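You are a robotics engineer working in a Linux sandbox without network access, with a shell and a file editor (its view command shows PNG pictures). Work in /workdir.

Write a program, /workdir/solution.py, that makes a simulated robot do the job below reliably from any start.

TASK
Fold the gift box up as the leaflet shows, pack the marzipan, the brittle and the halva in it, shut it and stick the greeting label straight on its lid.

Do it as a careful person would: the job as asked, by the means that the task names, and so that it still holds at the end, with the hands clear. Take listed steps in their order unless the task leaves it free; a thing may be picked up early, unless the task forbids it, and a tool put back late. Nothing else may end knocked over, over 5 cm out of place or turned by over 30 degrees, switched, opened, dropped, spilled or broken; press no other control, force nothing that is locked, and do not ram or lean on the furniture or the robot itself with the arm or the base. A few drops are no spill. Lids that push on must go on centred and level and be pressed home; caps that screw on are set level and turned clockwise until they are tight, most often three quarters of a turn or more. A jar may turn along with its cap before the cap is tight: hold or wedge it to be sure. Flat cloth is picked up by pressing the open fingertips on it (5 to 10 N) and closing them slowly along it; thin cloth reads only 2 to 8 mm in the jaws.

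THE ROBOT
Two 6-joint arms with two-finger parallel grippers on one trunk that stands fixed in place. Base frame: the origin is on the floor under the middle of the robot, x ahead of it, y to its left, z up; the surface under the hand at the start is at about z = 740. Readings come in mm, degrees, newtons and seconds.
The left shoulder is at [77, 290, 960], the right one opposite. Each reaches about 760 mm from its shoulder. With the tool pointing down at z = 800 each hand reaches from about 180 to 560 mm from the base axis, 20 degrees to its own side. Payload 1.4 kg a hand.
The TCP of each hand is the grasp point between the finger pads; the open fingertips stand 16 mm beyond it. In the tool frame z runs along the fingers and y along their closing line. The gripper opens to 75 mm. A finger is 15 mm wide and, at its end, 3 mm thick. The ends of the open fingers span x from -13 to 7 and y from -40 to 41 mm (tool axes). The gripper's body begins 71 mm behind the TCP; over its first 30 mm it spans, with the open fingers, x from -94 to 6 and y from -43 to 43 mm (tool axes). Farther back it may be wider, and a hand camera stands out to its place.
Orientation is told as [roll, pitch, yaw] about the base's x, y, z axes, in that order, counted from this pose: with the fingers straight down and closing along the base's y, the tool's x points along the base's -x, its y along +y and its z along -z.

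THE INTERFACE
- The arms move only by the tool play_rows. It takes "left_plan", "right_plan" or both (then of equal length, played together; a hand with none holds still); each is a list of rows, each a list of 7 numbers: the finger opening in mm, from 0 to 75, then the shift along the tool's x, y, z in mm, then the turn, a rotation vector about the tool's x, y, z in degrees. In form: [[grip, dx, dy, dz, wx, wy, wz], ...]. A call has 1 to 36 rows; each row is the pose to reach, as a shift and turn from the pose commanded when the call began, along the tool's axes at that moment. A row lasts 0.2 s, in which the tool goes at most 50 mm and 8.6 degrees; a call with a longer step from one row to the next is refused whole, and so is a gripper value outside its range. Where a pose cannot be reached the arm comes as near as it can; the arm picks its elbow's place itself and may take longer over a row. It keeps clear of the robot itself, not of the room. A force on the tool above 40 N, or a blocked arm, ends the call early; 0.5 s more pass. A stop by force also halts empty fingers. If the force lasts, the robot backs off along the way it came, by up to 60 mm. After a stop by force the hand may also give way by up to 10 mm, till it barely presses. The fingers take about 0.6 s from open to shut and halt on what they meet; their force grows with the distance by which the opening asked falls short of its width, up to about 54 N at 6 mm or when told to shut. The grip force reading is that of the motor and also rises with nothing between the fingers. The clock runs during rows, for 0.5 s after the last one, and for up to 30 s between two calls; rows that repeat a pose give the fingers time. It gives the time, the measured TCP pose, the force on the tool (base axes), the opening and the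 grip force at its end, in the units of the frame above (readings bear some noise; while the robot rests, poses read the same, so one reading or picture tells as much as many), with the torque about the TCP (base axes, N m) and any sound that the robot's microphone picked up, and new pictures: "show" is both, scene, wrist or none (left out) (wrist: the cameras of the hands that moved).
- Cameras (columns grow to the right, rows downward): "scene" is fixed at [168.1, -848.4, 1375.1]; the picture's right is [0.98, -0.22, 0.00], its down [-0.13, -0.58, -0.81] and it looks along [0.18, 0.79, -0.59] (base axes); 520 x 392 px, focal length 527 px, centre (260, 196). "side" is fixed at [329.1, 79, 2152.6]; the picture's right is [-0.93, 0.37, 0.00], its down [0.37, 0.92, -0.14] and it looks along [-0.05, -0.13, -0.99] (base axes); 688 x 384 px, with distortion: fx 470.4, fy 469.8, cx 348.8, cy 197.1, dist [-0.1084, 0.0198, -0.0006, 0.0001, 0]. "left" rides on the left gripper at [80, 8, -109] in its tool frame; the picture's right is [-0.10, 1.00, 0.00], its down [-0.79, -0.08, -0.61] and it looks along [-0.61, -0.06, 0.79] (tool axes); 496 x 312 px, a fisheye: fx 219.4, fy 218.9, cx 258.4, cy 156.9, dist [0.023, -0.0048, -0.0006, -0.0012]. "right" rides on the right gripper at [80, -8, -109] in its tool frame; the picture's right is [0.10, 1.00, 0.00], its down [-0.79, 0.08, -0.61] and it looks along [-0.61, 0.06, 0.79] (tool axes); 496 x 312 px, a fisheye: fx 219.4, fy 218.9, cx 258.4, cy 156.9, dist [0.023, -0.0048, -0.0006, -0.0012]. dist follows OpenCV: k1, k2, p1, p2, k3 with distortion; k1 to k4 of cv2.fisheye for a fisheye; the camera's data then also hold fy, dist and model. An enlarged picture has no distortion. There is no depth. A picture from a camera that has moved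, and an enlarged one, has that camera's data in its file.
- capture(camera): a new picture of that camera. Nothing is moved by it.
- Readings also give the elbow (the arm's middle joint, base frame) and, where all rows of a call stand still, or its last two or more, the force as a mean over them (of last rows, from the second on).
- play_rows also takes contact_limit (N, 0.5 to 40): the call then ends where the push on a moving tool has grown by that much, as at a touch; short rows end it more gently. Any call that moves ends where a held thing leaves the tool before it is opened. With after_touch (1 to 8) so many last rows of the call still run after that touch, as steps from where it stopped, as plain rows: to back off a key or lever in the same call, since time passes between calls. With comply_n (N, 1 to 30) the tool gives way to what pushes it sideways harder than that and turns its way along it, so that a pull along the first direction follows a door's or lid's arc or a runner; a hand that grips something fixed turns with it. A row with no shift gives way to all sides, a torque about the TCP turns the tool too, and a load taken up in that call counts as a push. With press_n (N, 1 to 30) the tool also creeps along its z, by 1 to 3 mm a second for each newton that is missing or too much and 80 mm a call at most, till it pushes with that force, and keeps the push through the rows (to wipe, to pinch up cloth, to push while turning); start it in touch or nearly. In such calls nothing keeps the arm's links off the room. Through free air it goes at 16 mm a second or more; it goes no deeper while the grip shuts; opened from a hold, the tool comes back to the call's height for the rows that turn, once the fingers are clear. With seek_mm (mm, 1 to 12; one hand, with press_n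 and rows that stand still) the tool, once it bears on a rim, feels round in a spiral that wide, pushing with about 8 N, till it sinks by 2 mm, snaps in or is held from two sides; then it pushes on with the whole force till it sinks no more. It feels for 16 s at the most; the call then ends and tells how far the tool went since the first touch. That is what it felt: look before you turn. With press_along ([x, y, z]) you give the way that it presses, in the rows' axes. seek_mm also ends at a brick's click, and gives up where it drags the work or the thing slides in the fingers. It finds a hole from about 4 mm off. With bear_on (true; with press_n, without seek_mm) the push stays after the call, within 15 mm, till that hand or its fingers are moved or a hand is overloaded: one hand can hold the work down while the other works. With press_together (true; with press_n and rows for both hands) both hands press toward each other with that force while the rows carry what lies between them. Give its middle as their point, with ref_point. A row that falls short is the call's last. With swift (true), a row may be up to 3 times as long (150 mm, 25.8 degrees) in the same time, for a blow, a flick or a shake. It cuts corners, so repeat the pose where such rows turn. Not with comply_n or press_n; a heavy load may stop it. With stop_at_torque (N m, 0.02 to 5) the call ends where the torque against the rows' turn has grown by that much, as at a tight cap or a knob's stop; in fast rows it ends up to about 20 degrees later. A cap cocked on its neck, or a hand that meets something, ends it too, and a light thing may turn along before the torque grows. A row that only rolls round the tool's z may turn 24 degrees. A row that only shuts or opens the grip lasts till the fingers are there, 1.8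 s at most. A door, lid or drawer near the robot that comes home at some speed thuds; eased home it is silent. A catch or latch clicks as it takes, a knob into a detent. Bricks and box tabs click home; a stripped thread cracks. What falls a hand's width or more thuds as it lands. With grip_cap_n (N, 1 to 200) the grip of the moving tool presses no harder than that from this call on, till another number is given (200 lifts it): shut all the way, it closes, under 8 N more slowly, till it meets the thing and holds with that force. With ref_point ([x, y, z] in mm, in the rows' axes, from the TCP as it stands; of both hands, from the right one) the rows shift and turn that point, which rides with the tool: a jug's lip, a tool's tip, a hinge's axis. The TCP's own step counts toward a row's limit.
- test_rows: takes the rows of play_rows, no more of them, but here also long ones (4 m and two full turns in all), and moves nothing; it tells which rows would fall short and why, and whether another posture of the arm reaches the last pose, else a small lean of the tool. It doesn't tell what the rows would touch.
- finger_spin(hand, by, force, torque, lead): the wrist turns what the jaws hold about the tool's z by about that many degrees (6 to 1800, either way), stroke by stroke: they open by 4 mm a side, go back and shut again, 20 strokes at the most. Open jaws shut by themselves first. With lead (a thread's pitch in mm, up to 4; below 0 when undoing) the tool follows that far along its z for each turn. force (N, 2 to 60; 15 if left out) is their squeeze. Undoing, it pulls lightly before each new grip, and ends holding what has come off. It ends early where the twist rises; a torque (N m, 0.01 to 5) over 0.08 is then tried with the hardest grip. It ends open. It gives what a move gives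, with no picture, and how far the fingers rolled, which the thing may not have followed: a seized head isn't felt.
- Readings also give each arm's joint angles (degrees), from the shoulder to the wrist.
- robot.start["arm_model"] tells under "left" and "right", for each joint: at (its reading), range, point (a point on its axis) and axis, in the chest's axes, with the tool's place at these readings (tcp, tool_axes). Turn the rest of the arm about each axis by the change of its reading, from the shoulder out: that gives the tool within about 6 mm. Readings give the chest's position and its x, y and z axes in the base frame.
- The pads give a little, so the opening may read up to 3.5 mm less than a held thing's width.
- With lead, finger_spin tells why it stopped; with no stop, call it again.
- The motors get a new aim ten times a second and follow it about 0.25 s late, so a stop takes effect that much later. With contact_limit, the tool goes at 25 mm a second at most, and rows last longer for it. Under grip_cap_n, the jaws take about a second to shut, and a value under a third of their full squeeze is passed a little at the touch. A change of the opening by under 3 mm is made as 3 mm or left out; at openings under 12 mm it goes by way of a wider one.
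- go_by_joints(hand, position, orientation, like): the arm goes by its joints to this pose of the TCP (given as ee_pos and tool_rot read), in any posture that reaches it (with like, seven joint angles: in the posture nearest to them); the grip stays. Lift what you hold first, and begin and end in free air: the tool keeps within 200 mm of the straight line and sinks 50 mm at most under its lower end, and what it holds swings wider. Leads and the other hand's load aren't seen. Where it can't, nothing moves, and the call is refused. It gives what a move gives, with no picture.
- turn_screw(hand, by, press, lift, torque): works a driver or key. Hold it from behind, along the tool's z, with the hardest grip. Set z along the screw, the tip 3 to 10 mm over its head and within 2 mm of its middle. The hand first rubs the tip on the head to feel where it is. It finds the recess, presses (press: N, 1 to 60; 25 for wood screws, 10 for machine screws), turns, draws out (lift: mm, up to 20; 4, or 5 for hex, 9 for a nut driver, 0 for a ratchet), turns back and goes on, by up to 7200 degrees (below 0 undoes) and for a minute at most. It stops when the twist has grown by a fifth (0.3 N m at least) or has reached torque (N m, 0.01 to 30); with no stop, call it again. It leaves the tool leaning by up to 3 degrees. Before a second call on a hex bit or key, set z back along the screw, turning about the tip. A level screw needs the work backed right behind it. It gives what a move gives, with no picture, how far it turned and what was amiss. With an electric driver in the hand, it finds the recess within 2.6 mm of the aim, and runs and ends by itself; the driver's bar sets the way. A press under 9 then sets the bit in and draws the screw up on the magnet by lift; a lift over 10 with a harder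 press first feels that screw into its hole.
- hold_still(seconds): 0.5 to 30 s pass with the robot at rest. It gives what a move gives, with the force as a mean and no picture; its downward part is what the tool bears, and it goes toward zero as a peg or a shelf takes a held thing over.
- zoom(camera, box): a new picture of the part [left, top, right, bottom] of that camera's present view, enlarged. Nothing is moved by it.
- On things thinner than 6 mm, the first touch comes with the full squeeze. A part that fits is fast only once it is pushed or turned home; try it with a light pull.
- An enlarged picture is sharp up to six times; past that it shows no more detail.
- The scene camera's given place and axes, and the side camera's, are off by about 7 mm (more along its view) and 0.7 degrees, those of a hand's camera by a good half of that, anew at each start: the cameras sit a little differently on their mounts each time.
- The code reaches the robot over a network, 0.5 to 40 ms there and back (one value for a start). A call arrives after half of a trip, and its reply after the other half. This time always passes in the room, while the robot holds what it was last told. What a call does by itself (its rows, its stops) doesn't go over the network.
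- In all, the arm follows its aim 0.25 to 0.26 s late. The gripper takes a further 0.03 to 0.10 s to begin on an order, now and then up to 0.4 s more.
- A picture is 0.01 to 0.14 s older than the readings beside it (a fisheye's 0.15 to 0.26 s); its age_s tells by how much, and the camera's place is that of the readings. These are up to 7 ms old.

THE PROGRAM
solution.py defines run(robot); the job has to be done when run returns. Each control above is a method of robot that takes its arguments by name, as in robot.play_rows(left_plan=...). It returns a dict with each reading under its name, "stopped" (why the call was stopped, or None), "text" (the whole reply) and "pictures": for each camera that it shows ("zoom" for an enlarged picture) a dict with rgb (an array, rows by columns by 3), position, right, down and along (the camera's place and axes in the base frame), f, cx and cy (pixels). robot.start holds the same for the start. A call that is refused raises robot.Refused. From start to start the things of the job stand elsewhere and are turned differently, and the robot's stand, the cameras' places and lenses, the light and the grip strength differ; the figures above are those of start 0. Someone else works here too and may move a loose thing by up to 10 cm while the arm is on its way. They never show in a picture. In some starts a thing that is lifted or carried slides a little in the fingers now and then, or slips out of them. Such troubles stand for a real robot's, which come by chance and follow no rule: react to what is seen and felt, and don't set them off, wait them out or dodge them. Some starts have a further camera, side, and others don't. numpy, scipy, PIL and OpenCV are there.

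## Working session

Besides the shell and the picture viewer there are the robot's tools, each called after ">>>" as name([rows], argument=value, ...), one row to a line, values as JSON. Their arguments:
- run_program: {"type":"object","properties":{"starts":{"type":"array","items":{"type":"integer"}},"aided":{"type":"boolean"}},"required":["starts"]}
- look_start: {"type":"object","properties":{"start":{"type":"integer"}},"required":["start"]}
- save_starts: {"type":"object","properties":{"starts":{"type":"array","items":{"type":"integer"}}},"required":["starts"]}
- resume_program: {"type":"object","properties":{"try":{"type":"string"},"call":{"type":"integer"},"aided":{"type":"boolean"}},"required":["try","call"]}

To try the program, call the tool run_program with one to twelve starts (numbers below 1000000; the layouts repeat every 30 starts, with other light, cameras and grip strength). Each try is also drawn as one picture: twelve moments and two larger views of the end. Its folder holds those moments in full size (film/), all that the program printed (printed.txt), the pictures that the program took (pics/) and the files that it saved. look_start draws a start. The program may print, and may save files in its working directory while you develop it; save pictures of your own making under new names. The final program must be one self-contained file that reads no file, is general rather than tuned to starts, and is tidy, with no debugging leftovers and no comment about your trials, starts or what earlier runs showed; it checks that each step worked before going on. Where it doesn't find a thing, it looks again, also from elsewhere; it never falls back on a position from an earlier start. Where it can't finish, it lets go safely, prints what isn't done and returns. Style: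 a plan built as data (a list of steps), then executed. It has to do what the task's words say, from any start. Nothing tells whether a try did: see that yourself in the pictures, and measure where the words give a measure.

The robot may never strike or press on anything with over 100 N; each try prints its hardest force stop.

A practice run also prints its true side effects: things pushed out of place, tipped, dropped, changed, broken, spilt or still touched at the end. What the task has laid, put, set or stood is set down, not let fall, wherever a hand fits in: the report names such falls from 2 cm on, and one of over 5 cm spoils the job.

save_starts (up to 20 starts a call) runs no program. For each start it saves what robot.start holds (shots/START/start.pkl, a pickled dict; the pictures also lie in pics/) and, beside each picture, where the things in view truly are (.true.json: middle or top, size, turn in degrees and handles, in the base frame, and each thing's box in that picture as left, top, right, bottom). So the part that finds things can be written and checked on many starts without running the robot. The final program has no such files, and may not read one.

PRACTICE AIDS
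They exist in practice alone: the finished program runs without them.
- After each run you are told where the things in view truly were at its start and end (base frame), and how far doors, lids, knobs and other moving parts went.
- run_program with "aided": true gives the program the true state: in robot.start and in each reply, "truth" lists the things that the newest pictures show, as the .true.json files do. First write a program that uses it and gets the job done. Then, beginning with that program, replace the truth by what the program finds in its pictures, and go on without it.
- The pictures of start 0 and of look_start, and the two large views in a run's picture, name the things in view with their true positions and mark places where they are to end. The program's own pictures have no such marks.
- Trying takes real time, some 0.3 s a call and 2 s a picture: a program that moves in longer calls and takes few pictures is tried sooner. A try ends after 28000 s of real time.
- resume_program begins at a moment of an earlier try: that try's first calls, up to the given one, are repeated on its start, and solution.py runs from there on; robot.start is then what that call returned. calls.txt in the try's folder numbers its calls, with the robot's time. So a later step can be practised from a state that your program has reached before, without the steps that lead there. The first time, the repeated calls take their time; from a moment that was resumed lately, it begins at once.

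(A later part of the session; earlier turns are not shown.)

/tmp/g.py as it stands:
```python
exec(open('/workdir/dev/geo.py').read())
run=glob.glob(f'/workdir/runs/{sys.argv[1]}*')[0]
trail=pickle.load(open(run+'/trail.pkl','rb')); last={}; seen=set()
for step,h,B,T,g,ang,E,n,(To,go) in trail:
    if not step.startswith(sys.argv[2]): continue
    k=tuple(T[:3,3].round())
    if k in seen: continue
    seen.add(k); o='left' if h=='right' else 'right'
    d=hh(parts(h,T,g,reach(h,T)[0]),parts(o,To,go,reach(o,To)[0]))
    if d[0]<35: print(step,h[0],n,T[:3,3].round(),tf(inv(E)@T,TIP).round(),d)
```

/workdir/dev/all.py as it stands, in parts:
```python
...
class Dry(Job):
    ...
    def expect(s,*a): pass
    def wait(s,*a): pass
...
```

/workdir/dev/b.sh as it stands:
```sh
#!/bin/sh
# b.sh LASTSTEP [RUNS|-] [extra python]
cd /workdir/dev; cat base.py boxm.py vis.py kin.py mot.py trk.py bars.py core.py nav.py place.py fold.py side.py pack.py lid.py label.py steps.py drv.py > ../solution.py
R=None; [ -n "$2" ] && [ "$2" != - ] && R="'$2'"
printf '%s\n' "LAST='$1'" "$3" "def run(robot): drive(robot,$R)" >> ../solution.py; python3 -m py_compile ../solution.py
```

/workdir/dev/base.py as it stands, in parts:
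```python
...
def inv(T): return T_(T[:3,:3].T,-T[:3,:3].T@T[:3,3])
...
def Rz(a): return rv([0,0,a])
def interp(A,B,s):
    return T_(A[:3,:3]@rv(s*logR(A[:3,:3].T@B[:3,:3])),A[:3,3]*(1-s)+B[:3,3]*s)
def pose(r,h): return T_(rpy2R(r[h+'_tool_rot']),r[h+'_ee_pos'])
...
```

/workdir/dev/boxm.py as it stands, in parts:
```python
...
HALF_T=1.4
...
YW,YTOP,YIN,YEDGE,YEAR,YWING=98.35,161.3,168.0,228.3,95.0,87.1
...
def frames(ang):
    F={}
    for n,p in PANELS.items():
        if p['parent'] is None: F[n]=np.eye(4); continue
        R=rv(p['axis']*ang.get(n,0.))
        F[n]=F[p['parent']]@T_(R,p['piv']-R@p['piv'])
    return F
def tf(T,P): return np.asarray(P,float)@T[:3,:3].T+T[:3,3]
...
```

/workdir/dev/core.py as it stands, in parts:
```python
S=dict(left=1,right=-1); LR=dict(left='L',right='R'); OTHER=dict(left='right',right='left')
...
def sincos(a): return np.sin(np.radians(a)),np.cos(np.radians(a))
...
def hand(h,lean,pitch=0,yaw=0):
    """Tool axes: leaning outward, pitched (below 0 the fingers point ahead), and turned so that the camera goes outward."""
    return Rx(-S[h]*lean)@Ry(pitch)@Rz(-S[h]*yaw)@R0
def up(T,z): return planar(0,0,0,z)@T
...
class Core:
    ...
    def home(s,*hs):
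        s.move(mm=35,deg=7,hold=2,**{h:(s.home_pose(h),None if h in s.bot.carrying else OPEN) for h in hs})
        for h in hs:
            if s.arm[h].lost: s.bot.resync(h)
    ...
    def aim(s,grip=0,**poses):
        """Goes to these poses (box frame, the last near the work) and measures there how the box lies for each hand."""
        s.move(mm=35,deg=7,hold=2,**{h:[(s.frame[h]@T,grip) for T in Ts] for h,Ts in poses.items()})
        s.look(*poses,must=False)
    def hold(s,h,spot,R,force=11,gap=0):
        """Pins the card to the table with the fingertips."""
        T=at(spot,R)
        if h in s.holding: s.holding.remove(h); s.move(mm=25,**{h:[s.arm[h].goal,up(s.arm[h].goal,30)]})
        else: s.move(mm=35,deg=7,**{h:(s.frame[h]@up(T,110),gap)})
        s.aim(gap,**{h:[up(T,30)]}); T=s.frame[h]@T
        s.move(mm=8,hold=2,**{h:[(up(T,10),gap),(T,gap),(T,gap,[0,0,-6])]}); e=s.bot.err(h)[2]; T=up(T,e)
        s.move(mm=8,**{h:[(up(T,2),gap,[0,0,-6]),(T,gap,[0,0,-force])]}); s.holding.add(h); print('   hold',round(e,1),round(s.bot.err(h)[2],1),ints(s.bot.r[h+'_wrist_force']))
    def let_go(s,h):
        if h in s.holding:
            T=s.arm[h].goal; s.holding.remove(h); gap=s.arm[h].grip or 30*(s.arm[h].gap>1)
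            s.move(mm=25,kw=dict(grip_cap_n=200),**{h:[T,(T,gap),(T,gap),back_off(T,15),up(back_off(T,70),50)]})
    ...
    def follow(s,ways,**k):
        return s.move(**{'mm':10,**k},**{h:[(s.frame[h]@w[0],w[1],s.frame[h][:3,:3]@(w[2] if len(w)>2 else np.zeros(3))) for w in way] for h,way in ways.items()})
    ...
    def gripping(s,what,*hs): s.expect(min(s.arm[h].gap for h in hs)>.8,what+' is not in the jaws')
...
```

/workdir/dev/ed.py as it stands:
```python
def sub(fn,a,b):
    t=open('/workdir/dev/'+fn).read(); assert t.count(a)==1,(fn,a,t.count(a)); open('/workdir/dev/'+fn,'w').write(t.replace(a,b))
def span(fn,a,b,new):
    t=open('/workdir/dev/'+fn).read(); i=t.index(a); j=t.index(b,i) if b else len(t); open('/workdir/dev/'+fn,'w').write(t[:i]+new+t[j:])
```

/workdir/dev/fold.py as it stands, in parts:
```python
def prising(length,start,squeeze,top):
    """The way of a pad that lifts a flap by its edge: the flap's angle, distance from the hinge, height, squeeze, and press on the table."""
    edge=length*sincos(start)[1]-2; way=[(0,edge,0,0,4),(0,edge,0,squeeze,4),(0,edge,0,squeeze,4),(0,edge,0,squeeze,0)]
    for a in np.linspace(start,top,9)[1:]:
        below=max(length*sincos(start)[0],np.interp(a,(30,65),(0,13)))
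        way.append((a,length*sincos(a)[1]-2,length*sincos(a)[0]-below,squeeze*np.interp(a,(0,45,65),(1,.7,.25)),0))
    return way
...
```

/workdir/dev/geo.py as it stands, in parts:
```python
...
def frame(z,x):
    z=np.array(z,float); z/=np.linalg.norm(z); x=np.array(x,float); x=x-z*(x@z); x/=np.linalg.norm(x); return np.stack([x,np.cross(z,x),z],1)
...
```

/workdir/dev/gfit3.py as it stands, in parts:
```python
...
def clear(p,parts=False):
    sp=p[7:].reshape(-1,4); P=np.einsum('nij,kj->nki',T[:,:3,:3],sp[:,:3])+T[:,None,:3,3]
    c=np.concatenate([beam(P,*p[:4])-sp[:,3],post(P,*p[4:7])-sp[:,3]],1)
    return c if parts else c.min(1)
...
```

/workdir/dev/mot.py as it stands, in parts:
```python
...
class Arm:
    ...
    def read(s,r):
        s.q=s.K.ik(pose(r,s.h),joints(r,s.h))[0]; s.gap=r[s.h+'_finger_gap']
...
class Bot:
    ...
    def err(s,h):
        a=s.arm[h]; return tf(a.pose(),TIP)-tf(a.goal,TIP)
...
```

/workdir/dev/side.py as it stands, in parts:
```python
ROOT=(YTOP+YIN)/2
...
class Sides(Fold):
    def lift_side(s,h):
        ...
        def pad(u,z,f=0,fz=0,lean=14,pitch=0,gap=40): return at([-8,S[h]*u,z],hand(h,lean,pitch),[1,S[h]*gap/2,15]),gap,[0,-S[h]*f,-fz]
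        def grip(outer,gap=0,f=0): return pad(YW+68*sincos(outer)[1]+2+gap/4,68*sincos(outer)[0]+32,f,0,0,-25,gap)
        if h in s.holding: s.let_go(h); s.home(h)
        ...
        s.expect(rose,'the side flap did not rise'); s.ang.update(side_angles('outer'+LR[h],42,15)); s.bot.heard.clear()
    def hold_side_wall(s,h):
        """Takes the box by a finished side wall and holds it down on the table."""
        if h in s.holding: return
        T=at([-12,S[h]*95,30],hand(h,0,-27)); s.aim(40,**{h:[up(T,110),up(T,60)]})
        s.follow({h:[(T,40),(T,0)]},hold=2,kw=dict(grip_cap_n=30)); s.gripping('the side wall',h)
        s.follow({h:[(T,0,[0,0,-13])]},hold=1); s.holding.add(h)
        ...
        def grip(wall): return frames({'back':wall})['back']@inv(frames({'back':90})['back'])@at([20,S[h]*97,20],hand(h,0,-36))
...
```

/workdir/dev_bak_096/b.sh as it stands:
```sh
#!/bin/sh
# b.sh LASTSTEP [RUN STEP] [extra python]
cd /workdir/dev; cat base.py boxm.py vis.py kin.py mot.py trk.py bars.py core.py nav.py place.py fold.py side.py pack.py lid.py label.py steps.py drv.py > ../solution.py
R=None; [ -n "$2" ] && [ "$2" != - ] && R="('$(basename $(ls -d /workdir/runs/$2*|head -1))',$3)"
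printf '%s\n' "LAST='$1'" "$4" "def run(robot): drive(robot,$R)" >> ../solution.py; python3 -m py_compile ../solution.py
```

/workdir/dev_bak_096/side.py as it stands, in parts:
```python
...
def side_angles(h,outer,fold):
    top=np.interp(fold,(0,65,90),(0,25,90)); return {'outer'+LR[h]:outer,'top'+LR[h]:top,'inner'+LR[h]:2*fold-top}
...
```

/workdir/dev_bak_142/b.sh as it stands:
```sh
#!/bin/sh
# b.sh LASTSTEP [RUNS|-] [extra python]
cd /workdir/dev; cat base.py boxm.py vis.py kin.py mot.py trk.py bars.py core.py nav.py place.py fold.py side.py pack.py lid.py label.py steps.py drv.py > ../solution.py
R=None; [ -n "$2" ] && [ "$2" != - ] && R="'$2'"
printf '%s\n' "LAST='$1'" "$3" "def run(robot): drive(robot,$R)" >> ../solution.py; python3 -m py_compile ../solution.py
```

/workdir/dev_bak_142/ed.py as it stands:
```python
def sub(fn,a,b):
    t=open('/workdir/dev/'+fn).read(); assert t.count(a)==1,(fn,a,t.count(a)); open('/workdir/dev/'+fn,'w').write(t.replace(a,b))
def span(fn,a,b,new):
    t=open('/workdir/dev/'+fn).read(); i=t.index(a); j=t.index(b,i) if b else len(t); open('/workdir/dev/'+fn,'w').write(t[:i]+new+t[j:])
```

>>> resume_program(try="143_start17", call=178, aided=true)

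```text
start 17: the program ran to its end; ended at 457 s after 74 calls; force stops 0; side effects: eid box is still touched; picture: runs/144_start17/film.png
truly, at the start (base frame, mm): gift box middle [317.0, 89.0, 741.0], turned -98.0 degrees; marzipan middle [505.0, 296.0, 757.0], turned 37.0 degrees; gift box inside top [321.0, 88.0, 743.0], turned -98.0 degrees; brittle middle [451.0, 358.0, 756.0], turned 41.0 degrees; halva middle [397.0, 420.0, 757.0], turned 45.0 degrees; greeting label middle [489.0, -292.0, 815.0], turned -121.0 degrees; gift box right outer wall middle [299.0, -40.0, 741.0], turned to 0.0 degrees (shut 90.0, open 0.0); gift box right wall top middle [294.0, -75.0, 741.0], turned to 0.0 degrees (shut 90.0, open 0.0); gift box left wall top middle [341.0, 252.0, 741.0], turned to 0.0 degrees (shut 90.0, open 0.0); gift box right front ear middle [209.0, -19.0, 741.0], turned to -0.0 degrees (shut 90.0, open 0.0); gift box left inner wall middle [346.0, 286.0, 741.0], turned to 0.0 degrees (shut 90.0, open 0.0); gift box left front ear middle [244.0, 223.0, 741.0], turned to -0.0 degrees (shut 90.0, open 0.0); gift box left outer wall middle [336.0, 217.0, 741.0], turned to 0.0 degrees (shut 90.0, open 0.0); gift box right inner wall middle [289.0, -109.0, 741.0], turned to 0.0 degrees (shut 90.0, open 0.0); gift box right back ear middle [391.0, -46.0, 741.0], turned to 0.0 degrees (shut 90.0, open 0.0); gift box front wall middle [226.0, 102.0, 741.0], turned to 0.0 degrees (shut 90.0, open 0.0)
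truly, at the end (base frame, mm): gift box middle [368.0, -27.0, 741.0], turned -99.0 degrees; marzipan middle [505.0, 296.0, 757.0], turned 37.0 degrees; gift box inside top [372.0, -28.0, 743.0], turned -99.0 degrees; brittle middle [451.0, 358.0, 756.0], turned 41.0 degrees; halva middle [398.0, 420.0, 757.0], turned 45.0 degrees; greeting label middle [489.0, -292.0, 815.0], turned -121.0 degrees; gift box left front ear middle [347.0, 76.0, 774.0], turned to 82.5 degrees (shut 90.0, open 0.0); gift box left back ear middle [429.0, 60.0, 779.0], turned to 87.2 degrees (shut 90.0, open 0.0); gift box front wall middle [304.0, -16.0, 773.0], turned to 84.8 degrees (shut 90.0, open 0.0); gift box left outer wall middle [389.0, 101.0, 742.0], turned to 0.7 degrees (shut 90.0, open 0.0); gift box right inner wall middle [341.0, -186.0, 818.0], turned to 4.3 degrees (shut 90.0, open 0.0); gift box back wall middle [439.0, -39.0, 771.0], turned to 69.9 degrees (shut 90.0, open 0.0); gift box right wall top middle [344.0, -172.0, 786.0], turned to 21.5 degrees (shut 90.0, open 0.0); gift box left wall top middle [395.0, 136.0, 742.0], turned to 1.0 degrees (shut 90.0, open 0.0); gift box right front ear middle [316.0, -115.0, 774.0], turned to 89.5 degrees (shut 90.0, open 0.0); gift box right lid wing middle [452.0, -153.0, 858.0], turned to 0.1 degrees (shut 90.0, open 0.0)
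truly, parts that move: gift box right outer wall turns from 90 (shut) to 0 (open) degrees: 0 at the start, -0.1 to 79.1 on the way, 41.2 at the end; gift box right wall top turns from 90 (shut) to 0 (open) degrees: 0 at the start, -0.1 to 48.9 on the way, 21.5 at the end; gift box left wall top turns from 90 (shut) to 0 (open) degrees: 0 at the start, 0 to 1.3 on the way, 1 at the end; gift box right front ear turns from 90 (shut) to 0 (open) degrees: -0 at the start, -22.8 to 155 on the way, 89.5 at the end; gift box left inner wall turns from 90 (shut) to 0 (open) degrees: 0 at the start, 0 to 1.2 on the way, 0.8 at the end; gift box left front ear turns from 90 (shut) to 0 (open) degrees: -0 at the start, -24.8 to 141.2 on the way, 82.5 at the end; gift box left outer wall turns from 90 (shut) to 0 (open) degrees: 0 at the start, 0 to 5.6 on the way, 0.7 at the end; gift box right inner wall turns from 90 (shut) to 0 (open) degrees: 0 at the start, -0.9 to 15.2 on the way, 4.3 at the end
END 16lift_side 252 []
```

```bash
cd /workdir; cat runs/144_start17/log.txt | cut -c1-200; python3 /tmp/g.py 143_start17 16lift | head -20
```

```text
   hold -0.2 -1.4 -7,4,22
    0 367,-26,-10,0  back=70 earFR=90 front=85 innerR=0 outerR=0 topR=1 -12,-223,1 e-4,-3,-2 F-5,3,22 F0,-1,4
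    2 367,-26,-10,0  back=70 earFR=90 front=85 innerR=0 outerR=0 topR=1 -12,-223,-0 e-4,-3,-2 F-6,3,22 F-2,-1,1
    0 367,-26,-10,0  back=70 earFR=90 front=85 innerR=0 outerR=0 topR=1 -11,-205,1 e-3,2,0 F-6,3,21 F-6,-6,7
    2 367,-26,-10,0  back=70 earFR=90 front=85 innerR=0 outerR=0 topR=1 -11,-203,2 e-3,3,1 F-5,3,22 F4,-4,1
    4 367,-26,-10,0  back=70 earFR=90 front=85 innerR=4 outerR=4 topR=4 -10,-203,20 e-2,1,-1 F-5,4,22 F5,-4,-2
    6 367,-26,-10,0  back=70 earFR=90 front=85 innerR=9 outerR=13 topR=10 -11,-191,42 e-3,7,2 F-6,3,22 F5,-2,-3
    8 367,-26,-10,0  back=70 earBR=86 earFR=90 front=85 innerR=14 outerR=10 topR=15 -11,-187,47 e-3,-2,-1 F-6,3,22 F3,-7,-1
    10 368,-26,-10,0  back=70 earBR=86 earFR=90 front=85 innerR=15 outerR=1 topR=43 -11,-172,54 e-3,-3,1 F-6,3,22 F-0,-5,-2
    12 368,-26,-10,0  back=70 earBR=86 earFR=90 front=85 innerR=9 outerR=20 topR=36 -16,-149,50 e-8,-3,-3 F-5,3,23 F5,-2,-2
    14 368,-26,-10,0  back=70 earBR=86 earFR=90 front=85 innerR=11 outerR=34 topR=38 -7,-140,39 e0,4,-1 F-6,3,22 F-4,-6,1
    0 369,-27,-9,2  back=70 earBR=86 earFR=90 front=85 innerR=8 outerR=50 topR=28 -5,-138,62 e2,21,-3 F-5,3,24 F2,2,-11
    2 369,-27,-9,5  back=70 earBR=86 earFR=90 front=85 innerR=4 outerR=61 topR=19 -6,-124,83 e1,11,-7 F-3,4,24 F-2,-4,-7
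    4 368,-27,-9,5  back=70 earBR=86 earFR=90 front=85 innerR=-1 outerR=79 topR=9 -8,-102,89 e-1,-2,-10 F-3,2,24 F-3,-7,-7
    0 368,-27,-9,5  back=70 earBR=86 earFR=90 front=85 innerR=4 outerR=56 topR=24 -7,-129,80 e0,14,-5 F-3,2,23 F7,7,-7
    2 368,-27,-9,0  back=70 earBR=86 earFR=90 front=85 innerR=4 outerR=51 topR=23 -7,-135,86 e0,-2,2 F-2,2,22 F-4,-5,-0
    4 368,-27,-9,0  back=70 earFR=90 front=85 innerR=4 outerR=41 topR=22 -9,-198,136 e-1,-3,-0 F-3,2,22 F3,2,0
16 lift_side right @ 252 368,-27,-9,0 EARBR=85 back=70 earBL=87 earFL=82 earFR=90 front=85 innerR=4 outerR=41 topR=22
```

```bash
cd /workdir; python3 - <<'E'
exec(open('/workdir/dev/ed.py').read())
span('side.py',"        def grip(outer,gap=0,f=0)","    def hold_side_wall",'''        def grip(outer,gap=0,f=0,r=34):
            lean=np.interp(outer,(0,30),(20,0)); out,high=(ROOT-YW)*np.array(sincos(outer)[::-1])+r*np.array(sincos(lean))
            return pad(YW+out+2+gap/8,high,f,0,lean,-25,gap)
        if h in s.holding: s.let_go(h); s.home(h)
        if OTHER[h] not in s.holding: s.hold(OTHER[h],(-7,-S[h]*42,HALF_T),Rz(-S[h]*12)@hand(OTHER[h],26,0,90),14,56)
        _,out,high=np.abs(tf(frames(s.ang)['inner'+LR[h]],[0,S[h]*YEDGE,0]))
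        if high>42:
            start=s.ang['outer'+LR[h]]; out=max(out,YW+68*sincos(start)[1])+14
            s.aim(50,**{h:[pad(out,z,0,0,0,-25,50)[0] for z in (170,high+25)]}); s.follow({h:[pad(out,68*sincos(start)[0]+30,0,0,0,-25,50),grip(start,30)]})
        else:
            start=0; s.aim(40,**{h:[pad(240,110)[0],pad(240,30)[0]]})
            s.follow({h:[pad(240,12),pad(240,-1.5),pad(240,-1.5,0,4)]},hold=1); floor=max(-3,tf(inv(s.frame[h])@s.arm[h].pose(),[1,S[h]*20,15])[2])
            s.expect(floor<8,'the finger does not get down beside the flap')
            way=[pad(ROOT+r,floor+z,f,fz,np.interp(a,(8,30,45),(14,28,32)),np.interp(a,(30,68),(0,-20))) for a,r,z,f,fz in prising(63.7,0,7,68)]
            s.follow({h:way+[pad(ROOT+18,34,1,0,32,-25,36),pad(ROOT+15,32,1,0,26,-25,26)]},mm=6); s.wait(1)
        s.follow({h:[grip(start,14),grip(start)]},hold=2,kw=dict(grip_cap_n=10)); s.gripping('the side flap',h)
        s.follow({h:[grip(a,0,a/40,34-a/18) for a in np.linspace(start,90,7)[1:]]}); s.wait(3); rose=np.linalg.norm(s.bot.err(h))<20
        s.follow({h:[grip(70),grip(52),grip(52,36),grip(52,36),(up(grip(52,36)[0],55),36),pad(205,135,0,0,10,-25,20)]},mm=18,kw=dict(grip_cap_n=200))
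        s.expect(rose,'the side flap did not rise'); s.ang.update(side_angles('outer'+LR[h],42,15)); s.bot.heard.clear()
''')
E
dev/b.sh "lift_side" 143 'MAXT=0; PEEK=0; WATCH=("outerR","topR","innerR","earFR","earBR","front","back"); trace_moves(("scene","left"))'
```

```text
(no output)
```

>>> resume_program(try="143_start17", call=178, aided=true)

```text
start 17: the program ran to its end; ended at 447 s after 34 calls; force stops 0; side effects: eid box is still touched; picture: runs/145_start17/film.png
truly, at the start (base frame, mm): gift box middle [317.0, 89.0, 741.0], turned -98.0 degrees; marzipan middle [505.0, 296.0, 757.0], turned 37.0 degrees; gift box inside top [321.0, 88.0, 743.0], turned -98.0 degrees; brittle middle [451.0, 358.0, 756.0], turned 41.0 degrees; halva middle [397.0, 420.0, 757.0], turned 45.0 degrees; greeting label middle [489.0, -292.0, 815.0], turned -121.0 degrees; gift box right outer wall middle [299.0, -40.0, 741.0], turned to 0.0 degrees (shut 90.0, open 0.0); gift box right wall top middle [294.0, -75.0, 741.0], turned to 0.0 degrees (shut 90.0, open 0.0); gift box left wall top middle [341.0, 252.0, 741.0], turned to 0.0 degrees (shut 90.0, open 0.0); gift box right front ear middle [209.0, -19.0, 741.0], turned to -0.0 degrees (shut 90.0, open 0.0); gift box left inner wall middle [346.0, 286.0, 741.0], turned to 0.0 degrees (shut 90.0, open 0.0); gift box left front ear middle [244.0, 223.0, 741.0], turned to -0.0 degrees (shut 90.0, open 0.0); gift box left outer wall middle [336.0, 217.0, 741.0], turned to 0.0 degrees (shut 90.0, open 0.0); gift box right inner wall middle [289.0, -109.0, 741.0], turned to 0.0 degrees (shut 90.0, open 0.0); gift box right back ear middle [391.0, -46.0, 741.0], turned to 0.0 degrees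 (shut 90.0, open 0.0); gift box front wall middle [226.0, 102.0, 741.0], turned to 0.0 degrees (shut 90.0, open 0.0)
truly, at the end (base frame, mm): gift box middle [368.0, -27.0, 741.0], turned -99.0 degrees; marzipan middle [505.0, 296.0, 757.0], turned 37.0 degrees; gift box inside top [372.0, -28.0, 743.0], turned -99.0 degrees; brittle middle [451.0, 358.0, 756.0], turned 41.0 degrees; halva middle [398.0, 420.0, 757.0], turned 45.0 degrees; greeting label middle [489.0, -292.0, 815.0], turned -121.0 degrees; gift box left front ear middle [348.0, 76.0, 774.0], turned to 82.6 degrees (shut 90.0, open 0.0); gift box front wall middle [305.0, -16.0, 773.0], turned to 85.0 degrees (shut 90.0, open 0.0); gift box left back ear middle [429.0, 60.0, 779.0], turned to 87.3 degrees (shut 90.0, open 0.0); gift box right inner wall middle [341.0, -186.0, 819.0], turned to 9.6 degrees (shut 90.0, open 0.0); gift box left outer wall middle [389.0, 101.0, 742.0], turned to 0.7 degrees (shut 90.0, open 0.0); gift box back wall middle [439.0, -39.0, 771.0], turned to 70.0 degrees (shut 90.0, open 0.0); gift box right wall top middle [344.0, -170.0, 788.0], turned to 9.5 degrees (shut 90.0, open 0.0); gift box left wall top middle [395.0, 136.0, 742.0], turned to 1.0 degrees (shut 90.0, open 0.0); gift box right front ear middle [316.0, -115.0, 774.0], turned to 89.6 degrees (shut 90.0, open 0.0); gift box right outer wall middle [348.0, -146.0, 764.0], turned to 44.3 degrees (shut 90.0, open 0.0)
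truly, parts that move: gift box right outer wall turns from 90 (shut) to 0 (open) degrees: 0 at the start, 0 to 84.5 on the way, 44.3 at the end; gift box right wall top turns from 90 (shut) to 0 (open) degrees: 0 at the start, 0 to 25.4 on the way, 9.5 at the end; gift box left wall top turns from 90 (shut) to 0 (open) degrees: 0 at the start, 0 to 1 on the way, 1 at the end; gift box right front ear turns from 90 (shut) to 0 (open) degrees: -0 at the start, -0 to 89.6 on the way, 89.6 at the end; gift box left inner wall turns from 90 (shut) to 0 (open) degrees: 0 at the start, 0 to 0.8 on the way, 0.8 at the end; gift box left front ear turns from 90 (shut) to 0 (open) degrees: -0 at the start, -0 to 82.6 on the way, 82.6 at the end; gift box left outer wall turns from 90 (shut) to 0 (open) degrees: 0 at the start, 0 to 1 on the way, 0.7 at the end; gift box right inner wall turns from 90 (shut) to 0 (open) degrees: 0 at the start, 0 to 25.6 on the way, 9.6 at the end
END 16lift_side 212 []
```

```bash
cd /workdir; cat runs/145_start17/log.txt | cut -c1-200; cat dev/trk.py
```

```text
   mv 181 367,-26,-10 166,-241,74,-21,0 l:-12,43,109 e-5,2,-2  back=70 front=86
   mv 184 367,-26,-10 166,-241,74,-21,0 l:-11,42,29 e-4,0,-2  back=70 earFR=90 front=86
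   mv 188 367,-26,-10 166,-241,74,-21,0 l:-11,44,1 e-3,2,-0  back=70 earBR=86 earFR=90 front=85
   mv 191 367,-26,-10 166,-241,74,-21,0 l:-11,45,0 e-4,4,-1  back=70 earBR=86 earFR=90 front=85
   hold -0.2 -1.2 -4,2,20
   mv 194 367,-26,-10 166,-241,74,-21,0 r:-12,-220,31 e-4,1,-3  back=70 earFR=90 front=85 innerR=0 outerR=0 topR=1
   mv 198 367,-26,-10 166,-241,74,-21,0 r:-12,-224,0 e-5,-3,-2  back=70 earFR=90 front=85 innerR=0 outerR=0 topR=1
   mv 201 368,-26,-10 165,-241,74,-21,0 r:-10,-167,38 e-2,1,1  back=70 earBR=86 earFR=90 front=85 innerR=11 outerR=21 topR=20
   mv 205 368,-27,-9 161,-243,74,-22,0 r:-8,-168,34 e2,10,3  back=70 earBR=86 earFR=90 front=85 innerR=26 outerR=17 topR=25
   mv 208 368,-27,-9 161,-243,74,-22,0 r:-9,-101,87 e-1,-1,-8  back=70 earBR=87 earFR=90 front=85 innerR=3 outerR=84 topR=5
   mv 212 368,-27,-9 161,-243,74,-22,0 r:-8,-198,135 e-1,-3,-0  back=70 earFR=90 front=85 innerR=10 outerR=44 topR=10
16 lift_side right @ 212 368,-27,-9,0 EARBR=85 back=70 earBL=87 earFL=83 earFR=90 front=85 innerR=10 outerR=44 topR=10
NAMES=list(PANELS)
HULL={n:cv2.convexHull(p['poly'].astype(np.float32),clockwise=False)[:,0].astype(float) for n,p in PANELS.items()}
def half_planes(poly):
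    d=np.roll(poly,-1,0)-poly; n=np.c_[d[:,1],-d[:,0]]/np.linalg.norm(d,axis=1)[:,None]
    return n,(n*poly).sum(1)
SIDES={n:half_planes(p) for n,p in HULL.items()}
def outside(name,P):
    n,c=SIDES[name]; return (P[...,:2]@n.T-c).max(-1)
def rims(step=3.):
    rows=[]
    for k,(name,p) in enumerate(PANELS.items()):
        for a,b in zip(p['poly'],np.roll(p['poly'],-1,0)):
            L=np.linalg.norm(b-a)
            if L<6: continue
            d=(b-a)/L; n=np.array([d[1],-d[0]])
            for t in np.linspace(2.5,L-2.5,max(1,int(L/step))):
                q=a+d*t
                if abs(q[1])>227 and 19<abs(q[0])<45: continue
                joint=[max(k,j) for j,o in enumerate(NAMES) if (PANELS[o]['parent']==name or p['parent']==o) and outside(o,q+n)<0]
                rows.append([*q,0,*n,0,k,joint[0] if joint else -1])
    rows=np.array(rows); return rows[:,:3],rows[:,3:6],rows[:,6].astype(int),rows[:,7].astype(int)
RIM,RIM_OUT,RIM_PANEL,RIM_HINGE=rims()
def stack(B,ang):
    F=frames(ang); return B@np.array([F[n] for n in NAMES])
def carry(F,P,k): return np.einsum('nij,nj->ni',F[k,:3,:3],P)+F[k,:3,3]
def first_hit(F,eye,P,own):
    """how far along each ray from the eye through P (1 at P) it first meets a panel other than its own"""
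    best=np.full(len(P),np.inf)
    for k,name in enumerate(NAMES):
        o=(eye-F[k,:3,3])@F[k,:3,:3]; d=(P-eye)@F[k,:3,:3]
        t=(np.sign(o[2])*HALF_T-o[2])/np.where(np.abs(d[:,2])<1e-9,1e-9,d[:,2])
        best=np.where((t>0)&(t<best)&(own!=k)&(outside(name,o+t[:,None]*d)<0),t,best)
    return best
def corners(a,b): return np.array(np.meshgrid(*zip(a,b))).reshape(3,-1).T.astype(float)
def hand_parts(gap):
    plate=np.array([(6,0,16),(-5,0,16),(6,3.5,16),(6,8,-12),(-35,0,-15),(6,24,-50),(-55,0,-30),(6,0,-66)])
    root=np.array([(6,0,-30),(-55,0,-30),(-94,0,-43),(-94,0,-66),(6,24,-66),(6,24,-50),(-94,8,-66)])
    fingers=[(part+[0,gap/2,0])*[1,s,1] for part in (plate,root) for s in (1,-1)]
    return fingers+[corners((-94,-43,-90),(6,43,-66)),corners((-76,-32,-260),(-12,32,-90)),corners((76,-20,-135),(104,20,-107))]
def hand_mask(p,C,hands):
    mask=np.zeros(p['rgb'].shape[:2],np.uint8)
    for T,gap,own in hands:
        for part in hand_parts(gap)[:5 if own else 7]:
            P=tf(T,np.vstack([part,(part[:,None]+part[None]).reshape(-1,3)/2])); d=P-C[:3,3]
            P=P[d@C[:3,2]>.1*np.linalg.norm(d,axis=1)]
            if len(P)>2:
                hull=cv2.convexHull(project(p,P,C).astype(np.int32)); cv2.fillConvexPoly(mask,hull,1); cv2.polylines(mask,[hull],True,1,7 if own else 17)
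    return mask
class View:
    """A picture, prepared for finding the card in it. error: spread of the camera's place about pivot (mm, degrees)."""
    def __init__(s,p,C,hands=(),pivot=None,error=(4,1.2)):
        s.p,s.C,s.eye=p,C,C[:3,3]
        s.pivot=T_(np.eye(3),s.eye if pivot is None else pivot); s.error=np.repeat(error,3).astype(float)
        a=s.smooth=cv2.GaussianBlur(p["rgb"].astype(np.float32),(0,0),.8)
        s.green=np.log((a[...,1]+6)/(a[...,0]+6)); s.diff=a[...,1]-a[...,0]; s.light=np.log(a[...,1]+10)
        rows,cols=np.indices(a.shape[:2])
        s.free=1.-hand_mask(p,C,hands).astype(np.float32)
        if p.get('model')=='fisheye': s.free[np.hypot(cols-p['cx'],rows-p['cy'])>236]=0
    def px(s,P): return project(s.p,P,s.C)
    def shift(s,x): return s.pivot@delta(x)@inv(s.pivot)
    def edges(s,F,ang,which=None):
        """The rim points that should show: place on the panel, panel, pixel, outward normal, and whether card lies beyond."""
        fold=np.array([ang.get(n,0.) for n in NAMES]+[0])[RIM_HINGE]
        use=(RIM_HINGE<0)|(fold>30)
        if which is not None: use&=np.isin(RIM_PANEL,which)
        k,N,fold,cut=RIM_PANEL[use],RIM_OUT[use],fold[use],RIM_HINGE[use]<0
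        side=np.sign(np.einsum('nj,nj->n',s.eye-F[k,:3,3],F[k,:3,2]))
        L=RIM[use]+side[:,None]*[0,0,HALF_T]-N*(np.where(side>0,1.1,-.5)*HALF_T*np.tan(np.radians(np.minimum(fold,140))/2))[:,None]
        P=carry(F,L,k); u=s.px(P); far=np.linalg.norm(P-s.eye,axis=1)
        t=s.px(carry(F,L+np.cross([0,0,1],N),k))-u; n=np.c_[t[:,1],-t[:,0]]/(np.linalg.norm(t,axis=1)[:,None]+1e-9)
        scale=((s.px(carry(F,L+N,k))-u)*n).sum(1); n*=np.sign(scale)[:,None]; scale=np.abs(scale)
        band=((s.px(carry(F,L-side[:,None]*[0,0,2*HALF_T],k))-u)*n).sum(1)
        ok=(scale>.12)&((P-s.eye)@s.C[:3,2]>.2*far)&(sample(s.free,u[:,None])[:,0]>.99)&((1-first_hit(F,s.eye,P,k))*far<2.5)
        beyond=first_hit(F,s.eye,carry(F,L+N*(3/np.maximum(scale,.3))[:,None],k),k)
        card=np.isfinite(beyond)&~(cut&(band>1.2))
        ok&=~(card&cut&((beyond-1)*far<6))
        return L[ok],k[ok],u[ok],n[ok],card[ok]
    def response(s,u,n,card,reach):
        """How much each place along the normals looks like the card's edge."""
        t=np.arange(-reach-2,reach+2.1,.5); pts=u[:,None]+t[None,:,None]*n[:,None]
        g,l,free,d=(sample(m,pts) for m in (s.green,s.light,s.free,s.diff))
        colour=np.clip((g[:,:-8]-.08)/.1,0,1)*np.clip((g[:,:-8]-np.minimum(g[:,6:-2],g[:,8:])-.06)/.12,0,1)
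        colour*=np.clip((d[:,2:-6]-d[:,6:-2])/np.maximum(d[:,:-8],3),0,None)
        shade=np.clip((np.minimum(g[:,:-8],g[:,8:])-.08)/.1,0,1)*np.abs(l[:,2:-6]-l[:,6:-2])*2.5
        return t[4:-4],np.nan_to_num(np.where(card[:,None],np.maximum(colour,shade),colour)*free[:,:-8]*free[:,8:])
    def score(s,F,ang,which=None,reach=2):
        """Rim points that lie on an edge count for the model, the others against it."""
        L,k,u,n,card=s.edges(F,ang,which)
        if len(u)==0: return 0.
        t,r=s.response(u,n,card,reach)
        return float(((np.minimum(r/.4,1)*np.exp(-.5*(t/reach)**2)).max(1)-np.where(card,.2,.4)).sum())
def family(name):
    ks=[]
    for k,n in enumerate(NAMES):
        if n==name or (PANELS[n]['parent'] and NAMES.index(PANELS[n]['parent']) in ks): ks.append(k)
    return ks
def planar(x,y,yaw,z=0.): return T_(Rz(yaw),[x,y,z])
def side_angles(outer,angle,fold):
    """The three hinges of a side flap, with its outer wall at an angle and the rest folded over by 0 to 90."""
    top=np.interp(fold,(0,65,90),(0,25,90))
    return {outer:angle,'top'+outer[-1]:top,'inner'+outer[-1]:2*fold-top}
class Fit:
    """The box's pose and hinge angles, and for each view the shift by which that camera sees it displaced."""
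    def __init__(s,views,B,ang):
        s.views,s.B,s.ang=views,B,dict(ang); s.shifts=[np.eye(4)]*len(views); s.errors=np.zeros((len(views),6))
        s.count=0; s.share=0.; s.sigma={}; s.seen={}
    def score(s,ang=None,which=None,reach=2):
        ang=ang or s.ang; F=stack(s.B,ang)
        return sum(v.score(E@F,ang,which,reach) for v,E in zip(s.views,s.shifts))
    def scan(s,name,low,high):
        """Tries a hinge over its range and keeps the angle that the pictures bear out best."""
        tries=[{name:a} for a in np.arange(low,high+1,3.)]
        if name.startswith('outer'): tries=[side_angles(name,a,fold) for a in np.arange(low,high+1,6.) for fold in (0,9,18,30,42,54,66,78,90)]
        s.ang.update(max(tries,key=lambda t:s.score(s.ang|t,family(name),3)-.02*abs(t[name]-s.ang[name])))
    def refine(s,spread,moved=(10,10,3),reaches=(14,8,5,3,2.5)):
        """Moves the model onto the edges in view. spread: how far off each hinge may be; moved: likewise the box."""
        free=list(spread); m=3+6*len(s.views); B,ang=s.B,s.ang
        x=np.r_[np.zeros(3),s.errors.ravel(),np.zeros(len(free))]
        prior=1/np.concatenate([moved,*[v.error for v in s.views],[spread[n] for n in free]])
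        def state(x): return B@planar(*x[:3]),{**ang,**{n:ang.get(n,0.)+d for n,d in zip(free,x[m:])}},[v.shift(e) for v,e in zip(s.views,x[3:m].reshape(-1,6))]
        for reach in reaches:
            s.B,s.ang,s.shifts=state(x); F=stack(s.B,s.ang); found=[]; tally=[]
            for v,E in zip(s.views,s.shifts):
                L,k,u,n,card=v.edges(E@F,s.ang); off=top=np.zeros(0)
                if len(u):
                    t,r=v.response(u,n,card,reach); off,top=peak(r*np.exp(-.5*(t/reach)**2),t)
                ok=top>.12; found.append((L[ok],k[ok],(u+off[:,None]*n)[ok],n[ok],np.where(card,.6,1)[ok]))
                tally.append(np.c_[k,card,ok&(np.abs(off)<1.3)])
            if sum(len(f[0]) for f in found)<20: return s
            def misses(x):
                B,ang,shifts=state(x); F=stack(B,ang)
                return np.concatenate([((v.px(carry(E@F,L,k))-goal)*n).sum(1)*w for v,E,(L,k,goal,n,w) in zip(s.views,shifts,found)])
            x,_,A=robust_fit(misses,x,max(.6,reach/4),2,prior*2)
        s.B,s.ang,s.shifts=state(x); s.errors=x[3:m].reshape(-1,6); k,card,good=np.vstack(tally).T
        s.count=int(good.sum()); s.share=good[card==0].sum()/max(1,(card==0).sum())
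        s.sigma=dict(zip(free,2*np.sqrt(np.diag(np.linalg.inv(A)))[m:])); s.seen={n:int(good[k==j].sum()) for j,n in enumerate(NAMES)}
        return s
    def sound(s): return s.count>60 and s.share>.62
def inner_points(step=22.):
    P,k=[],[]
    for j,name in enumerate(NAMES):
        low,high=HULL[name].min(0)+7,HULL[name].max(0)-7
        grid=np.array([(x,y,0) for x in np.linspace(low[0],high[0],int((high[0]-low[0])/step)+2) for y in np.linspace(low[1],high[1],int(max(0,high[1]-low[1])/step)+2)])
        grid=grid[outside(name,grid)<-5]; P.append(grid); k+=[j]*len(grid)
    return np.vstack(P),np.array(k)
INNER,INNER_PANEL=inner_points()
def search(views,B,ang,shift,turn,keep=4):
    """The poses within shift (mm) and turn (degrees) of B at which the model covers the most green, best first."""
    F=stack(np.eye(4),ang); cut=np.flatnonzero(RIM_HINGE<0)[::5]
    inner=carry(F,INNER,INNER_PANEL); ring=carry(F,RIM[cut]+16*RIM_OUT[cut],RIM_PANEL[cut])
    steps=np.arange(-shift,shift+1,12.); grid=np.array([(x,y,0) for x in steps for y in steps]); turns=np.arange(-turn,turn+1,5.)
    total=np.zeros((len(turns),len(grid)))
    for v in views:
        clear=ring[np.isinf(first_hit(F,tf(inv(B),v.eye),ring,-1))]; P=np.vstack([inner,clear])
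        weight=np.r_[np.ones(len(inner)),-.7*np.ones(len(clear))]; evidence=cv2.blur(np.clip(v.green/.2,-1,1)*v.free,(5,5))
        for j,a in enumerate(turns):
            W=tf(B@planar(0,0,a),P)+grid[:,None]; ahead=(W-v.eye)@v.C[:3,2]>10
            total[j]+=(np.nan_to_num(sample(evidence,v.px(W)))*ahead)@weight
    out=[]
    for _ in range(keep):
        j,i=np.unravel_index(np.argmax(total),total.shape); out.append(planar(*grid[i,:2],0)@B@planar(0,0,turns[j]))
        total[np.ix_(np.abs(turns-turns[j])<8,np.linalg.norm(grid-grid[i],axis=1)<20)]=-np.inf
    return out
```

```bash
cd /workdir; ls dev; wc dev/*.py | tail -50; cat dev/b.sh
```

```text
all.py
b.sh
bars.py
base.py
boxm.py
cal.py
cal2.py
cal3.py
calfit.py
core.py
dbg.py
drv.py
dry.py
e1.py
e10.py
e11.py
e12.py
e13.py
e14.py
e15.py
e16.py
e2.py
e3.py
e4.py
e5.py
e6.py
e7.py
e8.py
e9.py
ed.py
fchk.py
fingerfit.py
fold.py
foot.py
geo.py
gfit.py
gfit2.py
gfit3.py
guard_d.pkl
keys.py
kin.py
label.py
lay.py
lg.sh
lib.py
lid.py
mk.sh
mot.py
nav.py
off.py
old_vis.py
ops.py
ortho.py
pack.py
place.py
plan.py
probe.py
sh2.py
show.py
side.py
steps.py
tchk.py
trk.py
vis.py
vv.py
x1.py
x2.py
    13     58   1035 dev/e11.py
    23     66   1248 dev/e12.py
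    18     73   1212 dev/e13.py
    22     82   1490 dev/e14.py
    15     45   1065 dev/e15.py
     9     27    915 dev/e16.py
    29     61   1527 dev/e2.py
    19     46   1098 dev/e3.py
    24     59   1328 dev/e4.py
    20     39   1198 dev/e5.py
    25     63   1425 dev/e6.py
     6     10    197 dev/e7.py
    21     50   1473 dev/e8.py
    14     54    987 dev/e9.py
     4     16    307 dev/ed.py
    15     80   1206 dev/fchk.py
    43    136   2874 dev/fingerfit.py
   162    990  14798 dev/fold.py
    11     38    614 dev/foot.py
    53    193   3297 dev/geo.py
    16     76   1090 dev/gfit.py
    11     45    969 dev/gfit2.py
    27    108   2065 dev/gfit3.py
    25    106   1442 dev/keys.py
    31     94   1741 dev/kin.py
    57    264   4266 dev/label.py
    11     45    811 dev/lay.py
    36    119   1714 dev/lib.py
    46    219   4039 dev/lid.py
   124    532   7483 dev/mot.py
    71    375   5239 dev/nav.py
    14     66   1157 dev/off.py
    58    136   3330 dev/old_vis.py
    33    128   2203 dev/ops.py
     9     22    391 dev/ortho.py
    73    302   5143 dev/pack.py
    41    188   3264 dev/place.py
    17     54   1098 dev/plan.py
    10     28    752 dev/probe.py
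    17     65   1129 dev/sh2.py
    17     52    916 dev/show.py
    71    360   6448 dev/side.py
    62    306   4417 dev/steps.py
    20     84   1142 dev/tchk.py
   163    636  10762 dev/trk.py
    30     84   1885 dev/vis.py
     4     15    480 dev/vv.py
    17     42   1270 dev/x1.py
    10     24    750 dev/x2.py
  2356   9621 161850 total
#!/bin/sh
# b.sh LASTSTEP [RUNS|-] [extra python]
cd /workdir/dev; cat base.py boxm.py vis.py kin.py mot.py trk.py bars.py core.py nav.py place.py fold.py side.py pack.py lid.py label.py steps.py drv.py > ../solution.py
R=None; [ -n "$2" ] && [ "$2" != - ] && R="'$2'"
printf '%s\n' "LAST='$1'" "$3" "def run(robot): drive(robot,$R)" >> ../solution.py; python3 -m py_compile ../solution.py
```

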